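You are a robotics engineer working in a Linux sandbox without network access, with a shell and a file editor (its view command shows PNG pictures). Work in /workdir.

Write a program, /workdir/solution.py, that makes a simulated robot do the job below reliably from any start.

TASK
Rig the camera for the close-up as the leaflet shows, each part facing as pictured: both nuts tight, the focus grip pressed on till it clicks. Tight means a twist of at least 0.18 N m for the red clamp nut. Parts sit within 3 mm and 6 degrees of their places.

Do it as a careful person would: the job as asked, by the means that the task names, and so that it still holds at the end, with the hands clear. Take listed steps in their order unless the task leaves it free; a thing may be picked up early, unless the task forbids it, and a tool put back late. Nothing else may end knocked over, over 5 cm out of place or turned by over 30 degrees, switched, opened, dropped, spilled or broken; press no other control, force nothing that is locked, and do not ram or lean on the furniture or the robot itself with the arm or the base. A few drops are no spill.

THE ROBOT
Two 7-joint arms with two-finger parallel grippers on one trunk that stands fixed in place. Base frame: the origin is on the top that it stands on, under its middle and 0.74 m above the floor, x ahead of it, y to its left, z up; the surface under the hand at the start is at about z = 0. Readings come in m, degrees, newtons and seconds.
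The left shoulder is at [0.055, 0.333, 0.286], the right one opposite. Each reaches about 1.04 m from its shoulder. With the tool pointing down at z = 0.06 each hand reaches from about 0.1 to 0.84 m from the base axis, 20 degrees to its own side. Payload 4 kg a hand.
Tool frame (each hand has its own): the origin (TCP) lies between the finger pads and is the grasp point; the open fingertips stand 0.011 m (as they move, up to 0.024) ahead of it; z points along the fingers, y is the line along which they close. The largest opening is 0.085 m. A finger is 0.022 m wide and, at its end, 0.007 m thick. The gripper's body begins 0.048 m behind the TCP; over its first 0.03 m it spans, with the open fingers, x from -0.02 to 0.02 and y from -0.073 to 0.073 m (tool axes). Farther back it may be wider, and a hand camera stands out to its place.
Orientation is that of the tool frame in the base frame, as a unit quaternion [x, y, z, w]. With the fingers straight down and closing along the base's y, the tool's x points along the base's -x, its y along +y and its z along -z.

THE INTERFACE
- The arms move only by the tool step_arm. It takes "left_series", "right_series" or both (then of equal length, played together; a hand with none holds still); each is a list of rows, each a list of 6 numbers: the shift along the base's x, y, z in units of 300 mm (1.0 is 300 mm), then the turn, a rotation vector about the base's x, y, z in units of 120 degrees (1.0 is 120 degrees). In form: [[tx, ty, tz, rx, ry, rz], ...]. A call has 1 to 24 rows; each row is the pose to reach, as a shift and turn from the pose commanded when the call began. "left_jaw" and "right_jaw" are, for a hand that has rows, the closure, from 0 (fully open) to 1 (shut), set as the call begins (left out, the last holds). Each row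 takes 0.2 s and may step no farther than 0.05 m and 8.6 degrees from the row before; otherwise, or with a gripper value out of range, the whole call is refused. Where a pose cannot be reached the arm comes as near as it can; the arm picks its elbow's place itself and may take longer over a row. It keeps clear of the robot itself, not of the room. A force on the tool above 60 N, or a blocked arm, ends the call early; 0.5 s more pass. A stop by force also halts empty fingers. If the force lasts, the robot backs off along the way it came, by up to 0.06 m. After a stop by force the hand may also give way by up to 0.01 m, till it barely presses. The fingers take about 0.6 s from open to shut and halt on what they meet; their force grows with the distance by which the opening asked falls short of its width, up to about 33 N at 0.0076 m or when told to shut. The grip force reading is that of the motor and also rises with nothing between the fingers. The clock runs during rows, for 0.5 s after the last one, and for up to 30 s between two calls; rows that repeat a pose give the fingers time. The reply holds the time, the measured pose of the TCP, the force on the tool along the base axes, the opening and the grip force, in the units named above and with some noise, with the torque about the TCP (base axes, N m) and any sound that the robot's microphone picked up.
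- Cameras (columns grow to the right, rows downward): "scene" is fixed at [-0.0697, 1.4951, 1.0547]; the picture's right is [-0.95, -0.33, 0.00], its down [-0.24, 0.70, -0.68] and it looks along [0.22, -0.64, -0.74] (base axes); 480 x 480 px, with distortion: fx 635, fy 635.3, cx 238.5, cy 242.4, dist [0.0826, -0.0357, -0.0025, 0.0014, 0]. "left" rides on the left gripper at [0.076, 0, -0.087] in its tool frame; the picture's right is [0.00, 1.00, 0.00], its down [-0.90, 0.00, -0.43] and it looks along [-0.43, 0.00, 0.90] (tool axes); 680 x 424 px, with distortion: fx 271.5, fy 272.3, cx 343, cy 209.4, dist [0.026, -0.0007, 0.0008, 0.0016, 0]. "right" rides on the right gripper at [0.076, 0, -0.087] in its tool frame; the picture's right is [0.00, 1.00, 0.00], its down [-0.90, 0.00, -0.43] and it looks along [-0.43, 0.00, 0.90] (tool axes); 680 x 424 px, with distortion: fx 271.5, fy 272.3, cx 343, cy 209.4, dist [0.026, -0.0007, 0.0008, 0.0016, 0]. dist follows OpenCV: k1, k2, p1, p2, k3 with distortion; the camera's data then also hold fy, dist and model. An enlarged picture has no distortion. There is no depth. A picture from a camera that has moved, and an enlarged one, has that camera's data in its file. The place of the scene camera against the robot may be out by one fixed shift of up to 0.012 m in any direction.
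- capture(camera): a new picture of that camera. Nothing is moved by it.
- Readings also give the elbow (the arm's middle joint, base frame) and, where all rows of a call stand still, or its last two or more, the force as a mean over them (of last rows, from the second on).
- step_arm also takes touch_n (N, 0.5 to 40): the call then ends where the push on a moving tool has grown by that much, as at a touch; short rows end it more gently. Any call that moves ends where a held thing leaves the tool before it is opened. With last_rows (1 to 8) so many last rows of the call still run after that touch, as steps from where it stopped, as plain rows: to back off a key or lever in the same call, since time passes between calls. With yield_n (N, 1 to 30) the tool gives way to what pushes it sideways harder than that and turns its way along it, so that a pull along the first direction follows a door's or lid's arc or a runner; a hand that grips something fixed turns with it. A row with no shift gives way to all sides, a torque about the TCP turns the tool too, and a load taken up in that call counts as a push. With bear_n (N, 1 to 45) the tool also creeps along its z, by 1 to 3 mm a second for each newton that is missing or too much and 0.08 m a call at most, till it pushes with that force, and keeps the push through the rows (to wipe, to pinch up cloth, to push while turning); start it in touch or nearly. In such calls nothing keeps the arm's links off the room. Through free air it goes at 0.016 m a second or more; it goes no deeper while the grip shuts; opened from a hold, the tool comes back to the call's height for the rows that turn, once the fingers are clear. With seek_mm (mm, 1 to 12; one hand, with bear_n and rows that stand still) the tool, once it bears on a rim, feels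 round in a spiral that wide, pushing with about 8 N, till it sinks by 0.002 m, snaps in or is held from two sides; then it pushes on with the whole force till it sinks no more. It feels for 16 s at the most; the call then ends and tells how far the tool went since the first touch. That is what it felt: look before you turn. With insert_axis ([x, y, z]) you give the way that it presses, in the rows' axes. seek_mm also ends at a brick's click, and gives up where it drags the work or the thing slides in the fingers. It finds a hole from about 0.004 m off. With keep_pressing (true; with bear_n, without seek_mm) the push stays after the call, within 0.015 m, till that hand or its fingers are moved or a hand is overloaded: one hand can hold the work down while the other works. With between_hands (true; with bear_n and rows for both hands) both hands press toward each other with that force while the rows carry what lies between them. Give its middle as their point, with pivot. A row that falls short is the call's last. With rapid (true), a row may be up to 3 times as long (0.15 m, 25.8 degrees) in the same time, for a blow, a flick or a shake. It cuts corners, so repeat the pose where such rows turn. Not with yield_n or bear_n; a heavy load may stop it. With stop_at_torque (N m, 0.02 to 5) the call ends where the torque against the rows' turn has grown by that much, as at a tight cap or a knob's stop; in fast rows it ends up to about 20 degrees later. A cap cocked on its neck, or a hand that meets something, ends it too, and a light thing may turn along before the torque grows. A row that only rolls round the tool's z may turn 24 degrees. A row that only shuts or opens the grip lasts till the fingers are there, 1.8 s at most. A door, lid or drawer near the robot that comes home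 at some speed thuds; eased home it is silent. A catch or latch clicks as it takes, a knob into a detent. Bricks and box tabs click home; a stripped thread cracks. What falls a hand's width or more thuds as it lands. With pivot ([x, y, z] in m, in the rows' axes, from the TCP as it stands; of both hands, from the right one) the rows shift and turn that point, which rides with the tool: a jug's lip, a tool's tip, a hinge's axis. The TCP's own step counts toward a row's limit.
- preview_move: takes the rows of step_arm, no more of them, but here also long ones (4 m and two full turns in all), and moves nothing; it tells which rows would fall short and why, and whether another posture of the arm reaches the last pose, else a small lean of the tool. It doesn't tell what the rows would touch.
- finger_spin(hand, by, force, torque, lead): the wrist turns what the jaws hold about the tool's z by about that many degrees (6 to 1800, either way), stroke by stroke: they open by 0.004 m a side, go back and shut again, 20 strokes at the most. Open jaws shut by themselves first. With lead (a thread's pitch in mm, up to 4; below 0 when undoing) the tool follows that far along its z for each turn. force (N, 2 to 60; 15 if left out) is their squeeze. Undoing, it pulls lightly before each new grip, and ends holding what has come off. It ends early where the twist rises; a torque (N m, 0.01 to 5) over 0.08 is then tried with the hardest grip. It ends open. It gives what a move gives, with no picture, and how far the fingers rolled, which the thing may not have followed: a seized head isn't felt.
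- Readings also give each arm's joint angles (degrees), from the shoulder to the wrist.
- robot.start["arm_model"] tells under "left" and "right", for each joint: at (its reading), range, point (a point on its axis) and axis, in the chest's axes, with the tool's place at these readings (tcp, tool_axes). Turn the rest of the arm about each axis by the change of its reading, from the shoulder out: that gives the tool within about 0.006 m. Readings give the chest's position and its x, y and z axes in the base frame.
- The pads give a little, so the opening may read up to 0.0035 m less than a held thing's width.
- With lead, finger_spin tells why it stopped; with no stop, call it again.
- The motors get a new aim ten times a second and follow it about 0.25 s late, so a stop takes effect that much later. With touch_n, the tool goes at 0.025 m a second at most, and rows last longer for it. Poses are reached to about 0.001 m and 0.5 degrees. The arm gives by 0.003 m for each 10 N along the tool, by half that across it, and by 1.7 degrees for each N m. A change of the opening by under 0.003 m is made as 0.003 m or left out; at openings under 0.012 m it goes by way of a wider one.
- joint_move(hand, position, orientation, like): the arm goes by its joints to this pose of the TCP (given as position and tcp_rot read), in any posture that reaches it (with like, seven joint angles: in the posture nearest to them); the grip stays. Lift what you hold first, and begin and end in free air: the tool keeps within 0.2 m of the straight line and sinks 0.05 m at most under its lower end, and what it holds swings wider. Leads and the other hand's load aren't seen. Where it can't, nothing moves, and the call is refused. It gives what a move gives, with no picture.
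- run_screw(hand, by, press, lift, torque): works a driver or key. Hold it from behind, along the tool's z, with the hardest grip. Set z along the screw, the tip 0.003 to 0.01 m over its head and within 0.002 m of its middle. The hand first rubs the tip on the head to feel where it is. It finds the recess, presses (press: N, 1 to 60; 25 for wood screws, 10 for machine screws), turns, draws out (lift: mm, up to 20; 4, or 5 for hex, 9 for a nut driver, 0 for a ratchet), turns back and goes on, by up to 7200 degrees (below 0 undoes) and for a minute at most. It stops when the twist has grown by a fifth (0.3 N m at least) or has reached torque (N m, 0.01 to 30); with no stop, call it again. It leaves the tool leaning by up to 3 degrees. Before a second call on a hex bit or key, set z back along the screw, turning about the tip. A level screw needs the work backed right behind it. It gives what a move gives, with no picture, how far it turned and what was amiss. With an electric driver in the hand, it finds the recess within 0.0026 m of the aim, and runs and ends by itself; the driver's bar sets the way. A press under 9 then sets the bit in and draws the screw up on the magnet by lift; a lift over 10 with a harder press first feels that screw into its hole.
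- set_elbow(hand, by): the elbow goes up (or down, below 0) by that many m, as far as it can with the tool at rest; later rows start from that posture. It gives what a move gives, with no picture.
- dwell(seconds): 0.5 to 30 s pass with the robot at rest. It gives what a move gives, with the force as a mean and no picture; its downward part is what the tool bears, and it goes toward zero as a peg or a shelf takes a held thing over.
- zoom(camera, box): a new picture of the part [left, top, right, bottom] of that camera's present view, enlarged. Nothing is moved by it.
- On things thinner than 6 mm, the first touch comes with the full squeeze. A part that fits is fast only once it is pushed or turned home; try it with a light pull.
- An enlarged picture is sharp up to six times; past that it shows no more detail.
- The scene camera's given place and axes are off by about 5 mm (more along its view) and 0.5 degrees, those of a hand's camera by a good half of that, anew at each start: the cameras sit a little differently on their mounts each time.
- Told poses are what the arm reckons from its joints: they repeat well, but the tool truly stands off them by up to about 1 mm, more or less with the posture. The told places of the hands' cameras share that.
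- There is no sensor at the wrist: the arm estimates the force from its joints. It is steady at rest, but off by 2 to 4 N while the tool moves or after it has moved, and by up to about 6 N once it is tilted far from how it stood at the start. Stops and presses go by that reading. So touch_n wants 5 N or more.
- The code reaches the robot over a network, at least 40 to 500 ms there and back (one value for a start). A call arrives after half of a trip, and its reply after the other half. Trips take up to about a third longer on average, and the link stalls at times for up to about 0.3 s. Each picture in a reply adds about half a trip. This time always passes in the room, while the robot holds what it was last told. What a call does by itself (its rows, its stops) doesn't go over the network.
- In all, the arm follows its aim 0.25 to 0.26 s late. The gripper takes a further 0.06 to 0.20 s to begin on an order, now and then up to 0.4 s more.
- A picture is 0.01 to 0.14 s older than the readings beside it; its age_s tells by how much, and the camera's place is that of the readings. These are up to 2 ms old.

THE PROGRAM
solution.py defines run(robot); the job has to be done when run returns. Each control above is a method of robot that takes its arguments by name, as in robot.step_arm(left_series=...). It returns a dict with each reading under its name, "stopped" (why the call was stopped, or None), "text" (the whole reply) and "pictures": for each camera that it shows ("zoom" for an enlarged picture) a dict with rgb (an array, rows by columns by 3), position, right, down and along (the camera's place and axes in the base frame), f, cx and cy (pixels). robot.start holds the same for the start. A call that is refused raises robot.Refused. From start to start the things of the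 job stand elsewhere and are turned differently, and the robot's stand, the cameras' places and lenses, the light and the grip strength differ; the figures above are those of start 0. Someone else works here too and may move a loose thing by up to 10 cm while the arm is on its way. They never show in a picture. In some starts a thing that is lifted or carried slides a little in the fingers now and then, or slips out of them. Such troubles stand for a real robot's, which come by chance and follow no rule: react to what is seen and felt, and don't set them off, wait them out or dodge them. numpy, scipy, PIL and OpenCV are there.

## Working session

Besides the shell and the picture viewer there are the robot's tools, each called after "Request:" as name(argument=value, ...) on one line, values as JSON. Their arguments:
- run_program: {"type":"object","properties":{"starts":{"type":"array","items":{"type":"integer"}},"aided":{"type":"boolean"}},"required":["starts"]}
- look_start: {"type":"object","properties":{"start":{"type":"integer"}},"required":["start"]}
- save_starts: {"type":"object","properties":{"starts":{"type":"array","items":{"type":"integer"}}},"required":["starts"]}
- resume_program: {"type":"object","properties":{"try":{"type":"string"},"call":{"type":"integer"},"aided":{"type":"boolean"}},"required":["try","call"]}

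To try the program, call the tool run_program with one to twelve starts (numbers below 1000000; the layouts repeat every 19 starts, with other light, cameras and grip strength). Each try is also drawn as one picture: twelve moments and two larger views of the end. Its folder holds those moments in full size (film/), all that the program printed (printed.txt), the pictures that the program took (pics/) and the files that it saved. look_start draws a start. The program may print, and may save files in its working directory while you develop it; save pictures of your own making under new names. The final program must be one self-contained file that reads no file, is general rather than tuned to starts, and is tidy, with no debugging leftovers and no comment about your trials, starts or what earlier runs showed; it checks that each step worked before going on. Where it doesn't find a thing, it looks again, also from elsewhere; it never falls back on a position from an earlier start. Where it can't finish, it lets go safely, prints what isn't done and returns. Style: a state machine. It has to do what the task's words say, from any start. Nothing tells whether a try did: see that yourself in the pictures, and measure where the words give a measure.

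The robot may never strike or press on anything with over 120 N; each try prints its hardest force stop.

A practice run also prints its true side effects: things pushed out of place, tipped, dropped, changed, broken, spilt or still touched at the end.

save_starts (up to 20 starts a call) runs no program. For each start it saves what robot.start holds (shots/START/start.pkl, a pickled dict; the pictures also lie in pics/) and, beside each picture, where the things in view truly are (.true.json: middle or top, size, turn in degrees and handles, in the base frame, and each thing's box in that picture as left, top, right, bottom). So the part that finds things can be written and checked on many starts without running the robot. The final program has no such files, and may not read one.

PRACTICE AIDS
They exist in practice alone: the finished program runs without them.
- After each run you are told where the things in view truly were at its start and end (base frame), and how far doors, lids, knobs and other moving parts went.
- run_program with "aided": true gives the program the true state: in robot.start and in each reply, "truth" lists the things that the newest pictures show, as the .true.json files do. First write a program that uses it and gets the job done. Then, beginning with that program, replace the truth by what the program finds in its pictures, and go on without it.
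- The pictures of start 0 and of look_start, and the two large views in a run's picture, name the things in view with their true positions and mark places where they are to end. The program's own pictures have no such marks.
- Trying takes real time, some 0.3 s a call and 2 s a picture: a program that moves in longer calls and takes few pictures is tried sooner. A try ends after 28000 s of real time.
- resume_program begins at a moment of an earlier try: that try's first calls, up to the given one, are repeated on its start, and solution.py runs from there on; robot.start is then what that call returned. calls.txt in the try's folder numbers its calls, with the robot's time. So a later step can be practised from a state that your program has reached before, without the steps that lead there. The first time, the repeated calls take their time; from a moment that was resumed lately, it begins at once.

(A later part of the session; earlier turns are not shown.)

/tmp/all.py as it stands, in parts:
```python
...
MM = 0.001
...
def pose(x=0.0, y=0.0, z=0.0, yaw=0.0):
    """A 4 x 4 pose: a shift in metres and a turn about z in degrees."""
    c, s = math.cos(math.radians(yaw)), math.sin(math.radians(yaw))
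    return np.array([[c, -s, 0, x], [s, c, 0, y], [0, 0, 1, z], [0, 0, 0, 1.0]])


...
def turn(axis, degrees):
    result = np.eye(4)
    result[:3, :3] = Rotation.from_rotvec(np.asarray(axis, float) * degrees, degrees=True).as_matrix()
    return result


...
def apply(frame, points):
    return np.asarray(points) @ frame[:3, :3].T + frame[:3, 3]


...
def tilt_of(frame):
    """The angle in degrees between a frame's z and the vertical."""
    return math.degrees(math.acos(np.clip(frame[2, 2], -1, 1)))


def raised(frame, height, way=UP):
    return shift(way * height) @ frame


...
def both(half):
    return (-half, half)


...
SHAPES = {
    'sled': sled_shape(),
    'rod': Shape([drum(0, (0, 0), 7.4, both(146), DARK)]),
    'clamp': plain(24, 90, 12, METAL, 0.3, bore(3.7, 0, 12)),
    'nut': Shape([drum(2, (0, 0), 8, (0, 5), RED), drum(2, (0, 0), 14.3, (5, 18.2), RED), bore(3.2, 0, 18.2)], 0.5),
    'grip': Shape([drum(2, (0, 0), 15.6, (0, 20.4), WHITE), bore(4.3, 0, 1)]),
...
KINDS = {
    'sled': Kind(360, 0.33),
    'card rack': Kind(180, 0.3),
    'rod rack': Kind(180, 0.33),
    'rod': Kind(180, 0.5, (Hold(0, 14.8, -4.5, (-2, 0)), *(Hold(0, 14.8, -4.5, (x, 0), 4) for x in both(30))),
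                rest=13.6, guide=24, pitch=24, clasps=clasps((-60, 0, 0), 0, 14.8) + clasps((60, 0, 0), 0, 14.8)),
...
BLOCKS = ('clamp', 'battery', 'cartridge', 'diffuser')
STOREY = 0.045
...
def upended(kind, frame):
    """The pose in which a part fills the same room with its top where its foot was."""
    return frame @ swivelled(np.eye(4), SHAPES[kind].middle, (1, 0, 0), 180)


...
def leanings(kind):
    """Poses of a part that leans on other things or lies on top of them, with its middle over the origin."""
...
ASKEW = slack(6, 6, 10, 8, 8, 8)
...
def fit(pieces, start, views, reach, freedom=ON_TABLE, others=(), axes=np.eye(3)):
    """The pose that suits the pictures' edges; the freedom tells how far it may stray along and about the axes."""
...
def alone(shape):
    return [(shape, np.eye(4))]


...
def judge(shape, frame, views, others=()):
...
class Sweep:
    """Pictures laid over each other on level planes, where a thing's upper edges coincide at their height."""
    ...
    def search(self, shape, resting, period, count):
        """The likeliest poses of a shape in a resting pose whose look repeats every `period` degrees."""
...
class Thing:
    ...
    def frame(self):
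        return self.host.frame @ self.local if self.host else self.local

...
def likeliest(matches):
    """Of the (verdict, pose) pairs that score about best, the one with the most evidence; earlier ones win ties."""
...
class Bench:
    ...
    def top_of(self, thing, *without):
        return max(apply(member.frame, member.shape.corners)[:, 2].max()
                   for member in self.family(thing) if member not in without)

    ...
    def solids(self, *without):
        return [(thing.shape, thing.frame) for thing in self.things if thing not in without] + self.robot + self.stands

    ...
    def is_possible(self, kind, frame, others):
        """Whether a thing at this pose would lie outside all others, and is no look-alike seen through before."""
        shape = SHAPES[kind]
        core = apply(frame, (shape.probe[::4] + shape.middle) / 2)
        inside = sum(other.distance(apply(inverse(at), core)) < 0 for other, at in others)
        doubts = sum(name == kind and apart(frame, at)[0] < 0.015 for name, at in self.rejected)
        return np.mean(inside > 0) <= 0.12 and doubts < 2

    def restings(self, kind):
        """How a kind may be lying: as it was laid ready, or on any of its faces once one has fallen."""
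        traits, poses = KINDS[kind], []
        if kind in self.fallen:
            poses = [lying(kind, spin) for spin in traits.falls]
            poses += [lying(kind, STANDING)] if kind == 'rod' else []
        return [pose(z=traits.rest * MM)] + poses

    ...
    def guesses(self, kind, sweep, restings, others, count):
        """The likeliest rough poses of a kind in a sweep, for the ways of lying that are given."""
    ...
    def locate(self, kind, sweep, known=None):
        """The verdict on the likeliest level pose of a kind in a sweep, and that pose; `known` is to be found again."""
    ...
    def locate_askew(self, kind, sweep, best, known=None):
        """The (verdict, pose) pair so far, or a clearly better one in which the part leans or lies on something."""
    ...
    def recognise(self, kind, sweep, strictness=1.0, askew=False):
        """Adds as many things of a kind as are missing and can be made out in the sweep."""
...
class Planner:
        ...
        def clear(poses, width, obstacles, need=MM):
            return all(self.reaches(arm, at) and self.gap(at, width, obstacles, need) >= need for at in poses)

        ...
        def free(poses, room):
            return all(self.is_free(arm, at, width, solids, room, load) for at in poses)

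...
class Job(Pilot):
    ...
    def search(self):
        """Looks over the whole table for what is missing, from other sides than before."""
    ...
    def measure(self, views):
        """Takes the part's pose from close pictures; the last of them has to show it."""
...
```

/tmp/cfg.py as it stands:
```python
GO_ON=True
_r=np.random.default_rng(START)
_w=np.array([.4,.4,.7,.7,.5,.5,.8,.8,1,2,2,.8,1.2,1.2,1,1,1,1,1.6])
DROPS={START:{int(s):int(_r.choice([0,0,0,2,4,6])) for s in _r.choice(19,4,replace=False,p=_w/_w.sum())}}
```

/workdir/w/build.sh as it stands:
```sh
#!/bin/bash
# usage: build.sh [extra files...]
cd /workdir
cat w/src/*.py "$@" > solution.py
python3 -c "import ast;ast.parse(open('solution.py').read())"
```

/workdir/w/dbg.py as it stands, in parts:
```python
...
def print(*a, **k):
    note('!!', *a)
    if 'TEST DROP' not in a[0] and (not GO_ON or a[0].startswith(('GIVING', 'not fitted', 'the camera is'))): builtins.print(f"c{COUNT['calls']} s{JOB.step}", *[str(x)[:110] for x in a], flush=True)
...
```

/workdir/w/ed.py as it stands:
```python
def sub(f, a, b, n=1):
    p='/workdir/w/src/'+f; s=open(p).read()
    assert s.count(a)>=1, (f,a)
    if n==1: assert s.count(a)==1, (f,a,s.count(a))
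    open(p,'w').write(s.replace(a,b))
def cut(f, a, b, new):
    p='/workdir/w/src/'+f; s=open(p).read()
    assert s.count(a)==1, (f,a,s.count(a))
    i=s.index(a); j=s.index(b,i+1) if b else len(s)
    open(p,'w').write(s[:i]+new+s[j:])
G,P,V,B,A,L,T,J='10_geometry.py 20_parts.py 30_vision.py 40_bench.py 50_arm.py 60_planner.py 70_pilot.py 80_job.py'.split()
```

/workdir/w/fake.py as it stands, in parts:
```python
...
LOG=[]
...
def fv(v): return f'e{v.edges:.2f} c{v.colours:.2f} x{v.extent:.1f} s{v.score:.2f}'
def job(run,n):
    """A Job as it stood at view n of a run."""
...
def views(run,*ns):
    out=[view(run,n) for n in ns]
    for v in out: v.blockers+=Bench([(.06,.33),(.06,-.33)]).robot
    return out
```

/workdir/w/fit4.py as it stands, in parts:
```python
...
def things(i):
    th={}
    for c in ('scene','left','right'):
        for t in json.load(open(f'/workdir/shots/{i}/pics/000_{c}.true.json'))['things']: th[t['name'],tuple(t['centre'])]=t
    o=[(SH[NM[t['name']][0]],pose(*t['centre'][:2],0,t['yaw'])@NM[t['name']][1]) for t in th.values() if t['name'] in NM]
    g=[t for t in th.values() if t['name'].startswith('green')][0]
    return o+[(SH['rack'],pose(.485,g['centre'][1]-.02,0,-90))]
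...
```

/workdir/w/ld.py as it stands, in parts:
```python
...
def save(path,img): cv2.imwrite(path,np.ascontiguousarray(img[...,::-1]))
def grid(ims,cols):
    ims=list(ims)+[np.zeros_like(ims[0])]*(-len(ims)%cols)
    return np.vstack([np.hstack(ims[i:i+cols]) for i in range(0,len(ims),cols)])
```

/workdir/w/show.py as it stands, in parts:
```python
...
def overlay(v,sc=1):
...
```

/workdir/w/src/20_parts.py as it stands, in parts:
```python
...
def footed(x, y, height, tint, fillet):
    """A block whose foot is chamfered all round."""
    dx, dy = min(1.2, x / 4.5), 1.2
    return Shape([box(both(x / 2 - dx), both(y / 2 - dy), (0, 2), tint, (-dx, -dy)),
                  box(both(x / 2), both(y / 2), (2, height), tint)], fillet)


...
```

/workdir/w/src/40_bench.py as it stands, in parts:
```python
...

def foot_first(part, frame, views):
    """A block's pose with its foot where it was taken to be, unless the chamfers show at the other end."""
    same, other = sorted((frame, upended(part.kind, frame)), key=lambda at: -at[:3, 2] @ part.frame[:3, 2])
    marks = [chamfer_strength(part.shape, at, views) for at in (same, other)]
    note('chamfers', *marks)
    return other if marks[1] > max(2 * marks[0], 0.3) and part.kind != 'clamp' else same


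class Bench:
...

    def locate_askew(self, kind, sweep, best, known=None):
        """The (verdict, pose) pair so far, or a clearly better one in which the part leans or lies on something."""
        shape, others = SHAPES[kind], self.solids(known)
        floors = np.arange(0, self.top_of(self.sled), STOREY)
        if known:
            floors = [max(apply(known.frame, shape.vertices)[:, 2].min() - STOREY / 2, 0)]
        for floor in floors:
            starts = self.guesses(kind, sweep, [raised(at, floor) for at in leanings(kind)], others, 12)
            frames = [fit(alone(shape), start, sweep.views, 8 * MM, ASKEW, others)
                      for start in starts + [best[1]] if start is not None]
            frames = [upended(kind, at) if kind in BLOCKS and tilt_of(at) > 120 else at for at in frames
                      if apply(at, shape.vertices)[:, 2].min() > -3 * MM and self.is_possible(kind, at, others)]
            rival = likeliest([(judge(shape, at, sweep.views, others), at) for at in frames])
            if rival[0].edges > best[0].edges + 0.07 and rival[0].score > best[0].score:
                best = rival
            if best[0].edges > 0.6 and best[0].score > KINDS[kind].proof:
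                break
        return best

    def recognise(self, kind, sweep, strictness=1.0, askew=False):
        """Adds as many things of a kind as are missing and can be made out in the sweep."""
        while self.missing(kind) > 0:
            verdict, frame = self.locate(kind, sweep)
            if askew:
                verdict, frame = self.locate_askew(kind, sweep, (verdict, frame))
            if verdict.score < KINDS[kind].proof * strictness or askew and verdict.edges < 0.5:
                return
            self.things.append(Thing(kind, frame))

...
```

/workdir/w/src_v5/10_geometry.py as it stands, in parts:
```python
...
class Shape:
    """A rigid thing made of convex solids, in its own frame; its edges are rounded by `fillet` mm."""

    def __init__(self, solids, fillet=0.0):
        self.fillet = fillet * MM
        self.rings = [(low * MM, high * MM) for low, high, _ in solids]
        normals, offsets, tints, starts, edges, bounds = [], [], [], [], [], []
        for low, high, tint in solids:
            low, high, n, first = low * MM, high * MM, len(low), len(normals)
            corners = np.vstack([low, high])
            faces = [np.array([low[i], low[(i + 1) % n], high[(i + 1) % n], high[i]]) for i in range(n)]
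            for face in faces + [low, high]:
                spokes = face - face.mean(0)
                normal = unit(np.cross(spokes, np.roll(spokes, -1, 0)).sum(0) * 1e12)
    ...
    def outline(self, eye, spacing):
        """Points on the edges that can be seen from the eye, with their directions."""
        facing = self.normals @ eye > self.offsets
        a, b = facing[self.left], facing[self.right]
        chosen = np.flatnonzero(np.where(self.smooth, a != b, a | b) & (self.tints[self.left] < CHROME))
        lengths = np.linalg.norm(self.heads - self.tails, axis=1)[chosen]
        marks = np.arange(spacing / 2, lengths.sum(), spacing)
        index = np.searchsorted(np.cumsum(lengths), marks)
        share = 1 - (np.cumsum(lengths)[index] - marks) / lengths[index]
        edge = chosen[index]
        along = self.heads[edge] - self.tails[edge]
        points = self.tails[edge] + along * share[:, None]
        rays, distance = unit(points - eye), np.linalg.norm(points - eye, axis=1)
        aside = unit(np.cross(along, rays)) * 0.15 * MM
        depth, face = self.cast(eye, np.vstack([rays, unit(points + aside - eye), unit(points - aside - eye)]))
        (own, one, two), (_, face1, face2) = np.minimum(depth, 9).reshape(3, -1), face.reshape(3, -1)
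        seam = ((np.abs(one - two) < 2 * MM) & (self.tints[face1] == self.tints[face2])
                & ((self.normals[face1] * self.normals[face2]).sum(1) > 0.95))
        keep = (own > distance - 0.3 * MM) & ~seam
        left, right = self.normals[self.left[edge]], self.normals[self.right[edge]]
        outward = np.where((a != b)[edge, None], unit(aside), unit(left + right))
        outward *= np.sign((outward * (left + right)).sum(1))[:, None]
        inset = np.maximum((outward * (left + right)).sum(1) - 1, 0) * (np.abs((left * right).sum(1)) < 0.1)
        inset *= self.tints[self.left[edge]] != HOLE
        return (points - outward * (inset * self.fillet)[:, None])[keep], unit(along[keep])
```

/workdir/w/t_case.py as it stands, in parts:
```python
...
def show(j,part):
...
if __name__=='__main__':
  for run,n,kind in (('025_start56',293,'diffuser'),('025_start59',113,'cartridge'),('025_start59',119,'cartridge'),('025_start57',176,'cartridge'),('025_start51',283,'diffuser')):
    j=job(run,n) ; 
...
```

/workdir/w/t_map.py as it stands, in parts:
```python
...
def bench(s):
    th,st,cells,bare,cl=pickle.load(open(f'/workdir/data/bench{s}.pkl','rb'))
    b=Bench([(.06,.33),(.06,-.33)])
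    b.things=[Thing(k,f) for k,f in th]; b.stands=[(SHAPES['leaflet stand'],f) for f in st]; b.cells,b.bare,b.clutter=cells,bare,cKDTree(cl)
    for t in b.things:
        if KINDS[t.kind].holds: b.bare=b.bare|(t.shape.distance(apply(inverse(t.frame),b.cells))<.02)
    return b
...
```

View /workdir/w/a.png

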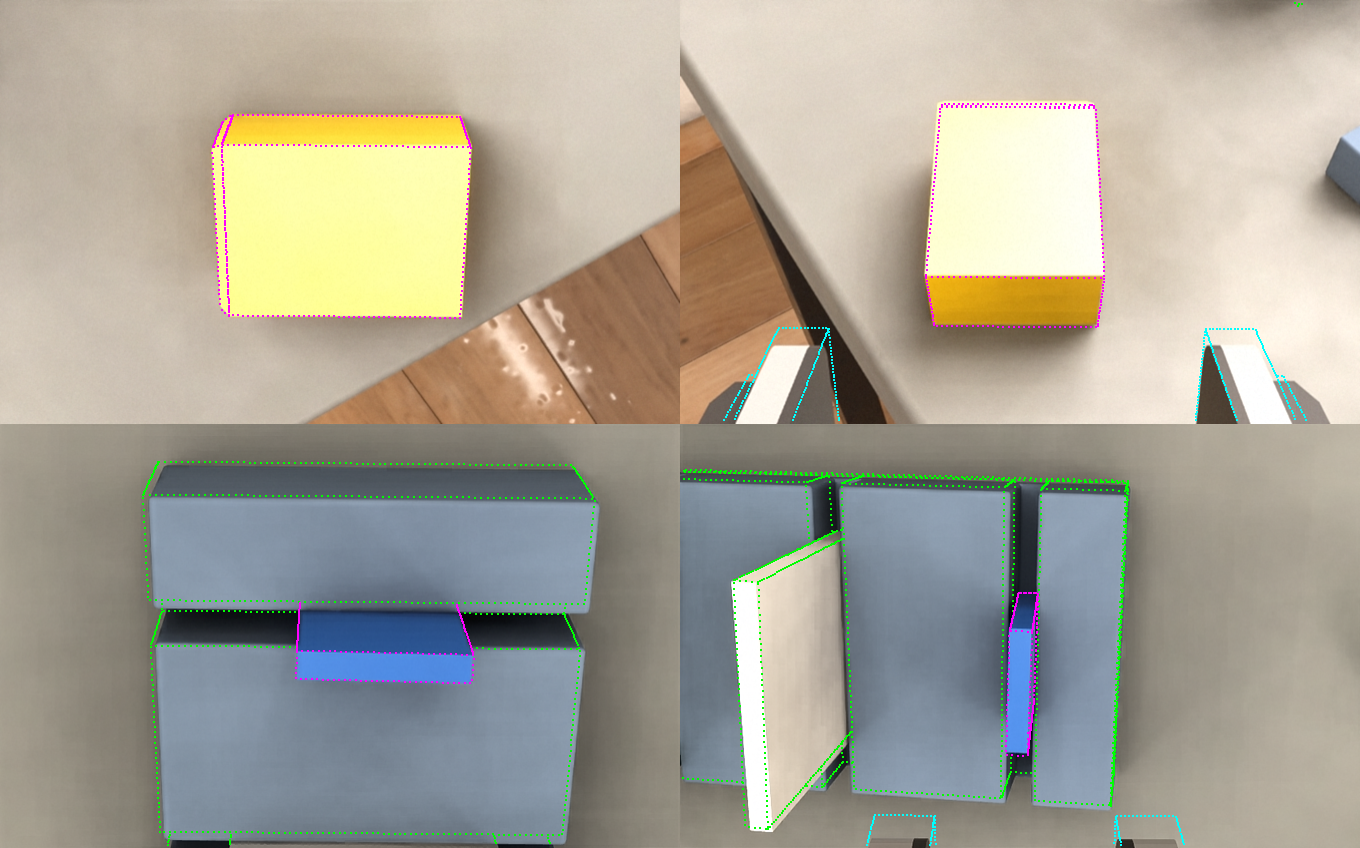

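```bash
cd /workdir; cat > /tmp/e.py <<'E'
exec(open('/workdir/w/ed.py').read())
sub(G,'''    """A rigid thing made of convex solids, in its own frame; its edges are rounded by `fillet` mm."""

    def __init__(self, solids, fillet=0.0):
        self.fillet = fillet * MM
''','''    """A rigid thing made of convex solids, in its own frame.

    Its edges are rounded by `fillet` mm, and creases of fewer degrees than `crease` do not show.
    """

    def __init__(self, solids, fillet=0.0, crease=18):
        self.fillet, self.flush = fillet * MM, math.cos(math.radians(crease))
''')
sub(G,".sum(1) > 0.95))",".sum(1) > self.flush))")
sub(P,"(2, height), tint)], fillet)","(2, height), tint)], fillet, 35)")
cut(B,"    def locate_askew","    def recognise(self",'''    def locate_askew(self, kind, sweep, best, known=None):
        """The (verdict, pose) pair so far, or a clearly better one in which the part leans or lies on something."""
        def rated(starts, reach):
            frames = [fit(alone(shape), start, sweep.views, reach, ASKEW, others) for start in starts if start is not None]
            frames = [upended(kind, at) if kind in BLOCKS and tilt_of(at) > 120 else at for at in frames]
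            return [(judge(shape, at, sweep.views, others), at) for at in frames]

        shape, others = SHAPES[kind], self.solids(known)
        floors = np.arange(0, self.top_of(self.sled), STOREY)
        if known:
            floors = [max(apply(known.frame, shape.vertices)[:, 2].min() - STOREY / 2, 0)]
        level = [best[1]] + [at for resting in self.restings(kind) for at in self.guesses(kind, sweep, [resting], others, 1)]
        for floor in floors:
            starts = self.guesses(kind, sweep, [raised(at, floor) for at in leanings(kind)], others, 12)
            found, level = rated(starts + level, 8 * MM), []
            found += rated(hops(likeliest(found)[1]), 4 * MM) if found else []
            rival = likeliest([(verdict, at) for verdict, at in found
                               if apply(at, shape.vertices)[:, 2].min() > -3 * MM and self.is_possible(kind, at, others)])
            if rival[0].edges > best[0].edges + 0.07 and rival[0].score > best[0].score:
                best = rival
            if best[0].edges > 0.6 and best[0].score > KINDS[kind].proof:
                break
        return best

''')
sub(B,"def foot_first(",'''def hops(frame):
    """Poses near a fitted one, from which a fit that has caught on the wrong one of two close edges comes free."""
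    return ([raised(frame, height * MM) for height in (-12, -6, 6, 12)] + [frame @ pose(x * MM) for x in both(4)]
            + [frame @ turn((0, 1, 0), angle) for angle in both(6)])


def foot_first(''')
E
python3 /tmp/e.py; w/build.sh w/dbg.py /tmp/cfg.py
cat > w/t_insp.py <<'E'
exec(open('/workdir/w/fake.py').read())
import glob,re
kinds=sys.argv[2].split(',')
for f in sorted(glob.glob(f'/workdir/runs/{sys.argv[1]}_*/notes.txt')):
    run=f.split('/')[3]; cur=None
    for l in open(f):
        m=re.search(r'v(\d+) == t=\d+ step (\d+) (\w+)',l)
        if m: cur=m.group(3); v0=int(m.group(1))
        m=re.search(r'v(\d+) inspect \[(.*?)\] .*\[([^\]]*)\]',l)
        if m and cur in kinds:
            n=int(m.group(1)); j=job(run,n)
            if cur not in j.bench.fallen or j.part is None or j.part.kind!=cur: continue
            vs=[v for v in views(run,n-1,n) if v.d['state']=='inspect']; LOG.clear(); t=time.time(); msg=''
            try: j.measure(vs)
            except Setback as s: msg='LOST'
            a=LOG[-1]; old=np.array(m.group(3).split(),float)
            print(run[:3],run[9:],n,cur[:5],m.group(2)[:5],'>',fv(a[1]),f'moved {np.linalg.norm(a[4]-old):.1f} z{a[4][2]:.1f} tilt {a[5]:.0f} {time.time()-t:.0f}s',msg,flush=True)
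E
(python3 w/t_insp.py '02[345]' cartridge,diffuser > /tmp/o1 2>&1 &  python3 w/t_insp.py '02[345]' battery,orange,green > /tmp/o2 2>&1; wait); cat /tmp/o1 /tmp/o2
```

```text
023 35 216 diffu e0.88 > e0.95 c0.96 x2.0 s0.87 moved 0.2 z2.4 tilt 90 7s 
023 35 218 diffu e0.93 > e0.97 c0.95 x2.0 s0.89 moved 0.1 z2.3 tilt 90 8s 
023 35 223 diffu e0.96 > e0.97 c0.96 x2.0 s0.90 moved 0.1 z2.3 tilt 90 7s 
023 35 235 diffu e0.98 > e0.99 c0.98 x2.0 s0.93 moved 0.1 z2.3 tilt 90 8s 
023 35 241 diffu e0.97 > e0.98 c0.94 x2.0 s0.89 moved 0.1 z2.2 tilt 90 8s 
023 47 120 cartr e0.94 > e0.97 c0.78 x1.7 s0.77 moved 0.1 z4.1 tilt 0 4s 
023 47 216 diffu e0.88 > e0.69 c0.48 x1.6 s0.42 moved 0.6 z64.4 tilt 180 7s LOST
023 47 221 diffu e0.85 > e0.86 c0.61 x1.8 s0.59 moved 0.1 z4.7 tilt 3 7s 
023 47 223 diffu e0.84 > e0.84 c0.87 x1.9 s0.73 moved 0.1 z4.7 tilt 3 7s 
024 40 25 cartr e0.94 > e0.98 c0.99 x1.9 s0.92 moved 0.1 z1.8 tilt 67 5s 
024 40 27 cartr e0.88 > e0.90 c0.92 x1.8 s0.80 moved 0.0 z2.2 tilt 90 5s 
024 42 32 cartr e0.85 > e0.97 c0.98 x1.9 s0.91 moved 36.0 z2.2 tilt 90 5s 
024 42 37 cartr e0.95 > e0.99 c0.98 x2.0 s0.93 moved 36.1 z2.2 tilt 90 5s 
024 42 39 cartr e0.92 > e0.95 c0.71 x2.0 s0.73 moved 35.9 z2.3 tilt 90 5s 
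024 42 41 cartr e0.95 > e0.98 c0.96 x2.0 s0.91 moved 36.1 z2.3 tilt 90 4s 
024 42 43 cartr e0.92 > e0.96 c0.69 x2.0 s0.71 moved 35.9 z2.5 tilt 90 5s 
024 42 45 cartr e0.94 > e0.98 c0.92 x2.0 s0.89 moved 0.0 z2.2 tilt 90 4s 
024 42 47 cartr e0.89 > e0.92 c0.82 x2.0 s0.77 moved 0.1 z2.3 tilt 90 5s 
024 42 52 cartr e0.92 > e0.98 c0.97 x2.0 s0.91 moved 0.1 z2.4 tilt 90 4s 
024 42 54 cartr e0.93 > e0.98 c0.98 x2.0 s0.92 moved 0.2 z2.6 tilt 90 4s 
024 42 56 cartr e0.95 > e0.98 c0.99 x2.0 s0.93 moved 0.1 z2.6 tilt 90 4s 
024 42 58 cartr e0.87 > e0.91 c0.98 x2.0 s0.85 moved 0.2 z2.5 tilt 90 5s 
024 42 60 cartr e0.93 > e0.99 c0.96 x2.0 s0.92 moved 0.1 z2.5 tilt 90 5s 
024 42 65 cartr e0.96 > e0.99 c0.97 x2.0 s0.92 moved 0.1 z2.1 tilt 90 5s 
024 42 70 cartr e0.96 > e0.99 c0.97 x2.0 s0.92 moved 0.1 z2.1 tilt 90 6s 
024 42 72 cartr e0.96 > e0.99 c0.98 x2.0 s0.93 moved 0.1 z2.4 tilt 90 5s 
025 49 178 cartr e0.96 > e0.98 c0.94 x1.8 s0.89 moved 0.1 z2.4 tilt 90 5s 
025 49 183 cartr e0.96 > e0.97 c0.53 x2.0 s0.62 moved 1.0 z2.7 tilt 90 5s 
025 49 185 cartr e0.92 > e0.97 c0.90 x2.0 s0.86 moved 0.0 z3.5 tilt 91 5s 
025 49 187 cartr e0.88 > e0.98 c0.92 x2.0 s0.88 moved 1.9 z2.7 tilt 90 5s 
025 49 189 cartr e0.92 > e0.98 c0.68 x2.0 s0.72 moved 0.1 z3.6 tilt 91 5s 
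025 49 203 cartr e0.89 > e0.97 c0.97 x2.0 s0.91 moved 0.1 z2.7 tilt 90 6s 
025 49 208 cartr e0.97 > e0.98 c0.56 x2.0 s0.64 moved 0.4 z2.9 tilt 90 5s 
025 50 247 diffu e0.82 > e0.93 c0.96 x2.0 s0.86 moved 0.3 z24.3 tilt 111 8s 
025 50 249 diffu e0.90 > e0.92 c0.96 x2.0 s0.86 moved 0.2 z23.7 tilt 111 8s 
025 50 254 diffu e0.97 > e0.99 c0.97 x2.0 s0.92 moved 0.2 z2.3 tilt 90 8s 
025 53 143 cartr e0.92 > e0.92 c0.92 x1.7 s0.83 moved 0.4 z6.0 tilt 1 4s 
025 53 145 cartr e0.92 > e0.92 c0.95 x1.7 s0.83 moved 1.9 z4.2 tilt 0 4s 
025 53 247 diffu e0.69 > e0.74 c0.77 x2.0 s0.59 moved 0.2 z19.9 tilt 27 7s 
025 56 288 diffu e0.89 > e0.88 c0.54 x1.8 s0.57 moved 0.0 z4.2 tilt 0 7s 
025 57 142 cartr e0.83 > e0.89 c0.83 x1.8 s0.74 moved 49.7 z43.0 tilt 176 4s 
025 57 177 cartr e0.93 > e0.97 c0.92 x2.0 s0.87 moved 0.1 z12.7 tilt 90 5s 
025 57 179 cartr e0.94 > e0.97 c0.94 x2.0 s0.89 moved 0.1 z13.0 tilt 90 5s 
025 57 181 cartr e0.95 > e0.98 c0.94 x2.0 s0.89 moved 0.1 z12.8 tilt 90 5s 
025 57 183 cartr e0.87 > e0.90 c0.95 x2.0 s0.82 moved 0.1 z12.8 tilt 90 5s 
025 57 185 cartr e0.89 > e0.93 c0.96 x2.0 s0.86 moved 0.1 z12.9 tilt 90 5s 
025 57 381 diffu e0.99 > e0.99 c0.87 x1.8 s0.85 moved 0.0 z4.2 tilt 0 7s 
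025 60 149 cartr e0.94 > e0.98 c0.97 x2.0 s0.91 moved 0.1 z2.2 tilt 90 5s 
025 60 151 cartr e0.95 > e0.99 c0.97 x2.0 s0.92 moved 0.1 z2.3 tilt 90 5s 
025 60 156 cartr e0.94 > e0.99 c0.99 x2.0 s0.93 moved 0.2 z2.2 tilt 90 5s 
025 60 251 diffu e0.90 > e0.99 c0.97 x2.0 s0.92 moved 0.1 z2.4 tilt 90 9s 
025 60 253 diffu e0.92 > e0.99 c0.97 x2.0 s0.92 moved 0.1 z2.8 tilt 90 8s 
025 60 259 diffu e0.97 > e0.98 c0.96 x2.0 s0.91 moved 0.1 z2.4 tilt 90 8s 
023 32 152 batte e0.97 > e0.99 c1.00 x2.0 s0.94 moved 0.8 z0.3 tilt 0 6s 
023 32 154 batte e0.98 > e0.99 c1.00 x2.0 s0.94 moved 0.2 z0.8 tilt 0 6s 
023 36 136 orang e0.91 > e0.91 c0.73 x1.8 s0.69 moved 0.1 z4.0 tilt 6 17s 
025 49 239 orang e0.87 > e0.87 c0.64 x2.0 s0.62 moved 0.1 z21.2 tilt 0 18s 
025 51 192 batte e0.96 > e0.98 c1.00 x2.0 s0.93 moved 1.1 z14.8 tilt 56 6s 
025 51 197 batte e0.87 > e0.98 c0.97 x2.0 s0.92 moved 0.1 z0.4 tilt 0 6s 
025 52 148 batte e0.85 > e0.98 c1.00 x2.0 s0.94 moved 0.2 z10.9 tilt 90 6s 
025 52 150 batte e0.91 > e0.98 c1.00 x2.0 s0.93 moved 0.3 z11.1 tilt 90 6s 
025 52 155 batte e0.86 > e0.95 c0.99 x2.0 s0.90 moved 0.8 z11.4 tilt 90 7s 
025 52 160 batte e0.94 > e0.98 c1.00 x2.0 s0.93 moved 0.9 z0.4 tilt 0 6s 
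025 52 186 orang e0.90 > e0.90 c0.80 x1.9 s0.73 moved 0.1 z4.6 tilt 5 17s 
025 52 188 orang e0.88 > e0.88 c0.82 x1.9 s0.73 moved 0.0 z4.7 tilt 5 17s 
025 52 205 green e0.87 > e0.87 c0.94 x1.8 s0.79 moved 0.0 z4.2 tilt 0 19s 
025 54 155 batte e0.97 > e0.97 c1.00 x2.0 s0.92 moved 1.2 z0.5 tilt 0 6s 
025 54 181 orang e0.88 > e0.88 c0.77 x1.8 s0.70 moved 0.0 z3.6 tilt 3 18s 
025 55 145 batte e0.78 > e0.87 c0.87 x2.0 s0.75 moved 1.1 z11.7 tilt 90 6s 
025 55 150 batte e0.86 > e0.96 c1.00 x2.0 s0.92 moved 0.3 z10.9 tilt 90 6s 
025 55 152 batte e0.77 > e0.73 c0.91 x2.0 s0.65 moved 0.2 z10.9 tilt 90 6s 
025 55 162 batte e0.88 > e0.98 c0.88 x2.0 s0.85 moved 0.2 z10.9 tilt 90 6s 
025 55 164 batte e0.82 > e0.77 c0.81 x2.0 s0.64 moved 0.2 z11.0 tilt 90 6s 
025 55 169 batte e0.89 > e0.99 c1.00 x2.0 s0.94 moved 0.1 z0.5 tilt 0 6s 
025 56 159 batte e0.94 > e0.98 c0.99 x2.0 s0.93 moved 0.1 z10.8 tilt 90 6s 
025 56 164 batte e0.96 > e0.99 c1.00 x2.0 s0.94 moved 0.1 z10.7 tilt 90 6s 
025 56 169 batte e0.98 > e0.99 c1.00 x2.0 s0.94 moved 0.8 z0.3 tilt 0 6s 
025 56 203 green e0.88 > e0.88 c0.91 x1.8 s0.78 moved 0.0 z4.0 tilt 3 18s 
025 57 193 batte e0.98 > e0.99 c1.00 x2.0 s0.94 moved 0.7 z0.3 tilt 0 6s 
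025 57 195 batte e0.95 > e0.99 c1.00 x2.0 s0.94 moved 0.7 z1.0 tilt 1 6s 
025 57 304 green e0.92 > e0.92 c0.90 x1.7 s0.80 moved 0.0 z3.8 tilt 6 17s 
025 57 310 green e0.93 > e0.93 c0.96 x1.7 s0.85 moved 0.0 z5.3 tilt 6 18s 
025 57 312 green e0.89 > e0.89 c0.96 x1.7 s0.81 moved 0.1 z5.1 tilt 6 18s 
025 59 204 orang e0.87 > e0.87 c0.88 x1.9 s0.76 moved 0.0 z4.1 tilt 0 17s 
```

```bash
cd /workdir; cat > /tmp/t.py <<'E'
exec(open('/workdir/w/fake.py').read())
ims=[]
for run,n in (('023_start47',216),('025_start57',142)):
    j=job(run,n); vs=views(run,n-1,n); print(j.part.frame[:3,3],tilt_of(j.part.frame)); LOG.clear(); part=j.part
    sweep = Sweep(vs, part.centre - 0.04, part.centre + 0.04, 0.16)
    v,f=j.bench.locate(part.kind,sweep,part); print(fv(v),f[:3,3],tilt_of(f))
    v,f=j.bench.locate_askew(part.kind,sweep,(v,f),part); print(fv(v),f[:3,3],tilt_of(f))
    foot_first(part,f,vs); print(LOG)
    for w in vs:
        i=j.bench.things.index(part); w.solids=[(t.shape,f if t is part else t.frame) for t in j.bench.things]; w.d['part']=i; ims.append(overlay(w))
save('/workdir/w/a.png',grid(ims,2))
E
python3 /tmp/t.py; grep -h chamfers runs/025_*/notes.txt | awk '{printf "%s/%s ",$4,$5}'
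```

```text
[ 0.486 -0.223  0.064] 177.25688926206624
e0.69 c0.48 x1.6 s0.42 [ 0.485 -0.222  0.004] 0.007582951936191225
e0.69 c0.48 x1.6 s0.42 [ 0.485 -0.222  0.004] 0.007582951936191225
[('chamfers', np.float64(0.028071466908335813), np.float64(0.019002508104545547))]
[0.495 0.342 0.006] 19.4901887740264
e0.52 c0.52 x0.9 s0.31 [0.465 0.339 0.012] 90.0014237484463
e0.89 c0.83 x1.8 s0.74 [0.484 0.34  0.007] 4.390826717649277
[('chamfers', np.float64(0.0058838869695789515), np.float64(0.41245910165624455))]
0.0815/0.234 0.0680/0.508 0.748/0.247 0.258/0.100 0.650/0.106 0.687/0.204 0.360/0.0814 0.0847/0.0017 0.0193/0.900 1.060/0.0115 0.928/0.0424 0.0204/0.0415 0.0670/0.174 0.0038/0.0010 0.0122/0.0000 0.0342/0.0000 0.0213/0.0000 0.419/0.304 0.129/0.0037 0.0404/0.816 0.523/0.166 0.296/0.102 0.0150/0.0000 0.0287/0.0906 0.0191/0.206 0.0310/0.0462 0.0508/0.161 0.0072/0.0767 0.0668/0.0010 0.0894/0.0298 0.0295/0.0000 0.0564/0.0272 0.237/0.207 0.0651/0.695 0.254/0.249 0.0819/0.758 0.241/0.279 0.130/0.0000 0.483/0.229 0.499/0.190 0.113/0.0129 0.0383/0.0000 0.0214/0.0227 0.148/1.086 1.135/0.139 1.040/0.219 0.893/0.328 0.981/0.260 0.0383/0.0461 0.0520/0.0049 0.0453/0.0000 0.0323/0.0000 0.0033/0.0236 0.0077/0.0000 0.125/1.066 0.997/0.122 0.536/0.166 0.144/1.887 1.854/0.155 1.266/0.105 
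```

View /workdir/w/a.png

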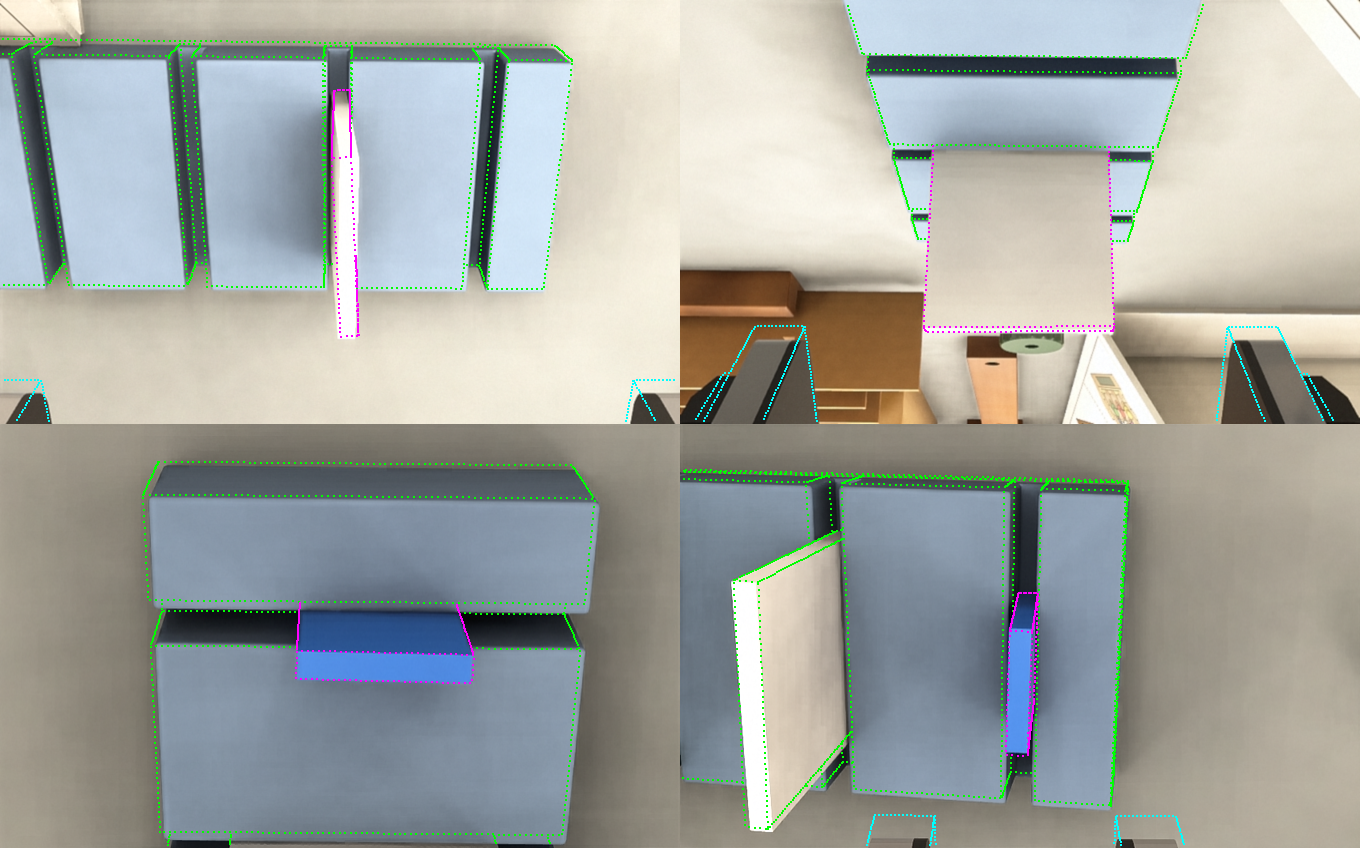

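```bash
cd /workdir && wc -l w/src/*.py
```

```text
   233 w/src/10_geometry.py
   290 w/src/20_parts.py
   380 w/src/30_vision.py
   266 w/src/40_bench.py
   245 w/src/50_arm.py
   369 w/src/60_planner.py
   266 w/src/70_pilot.py
   524 w/src/80_job.py
  2573 total
```

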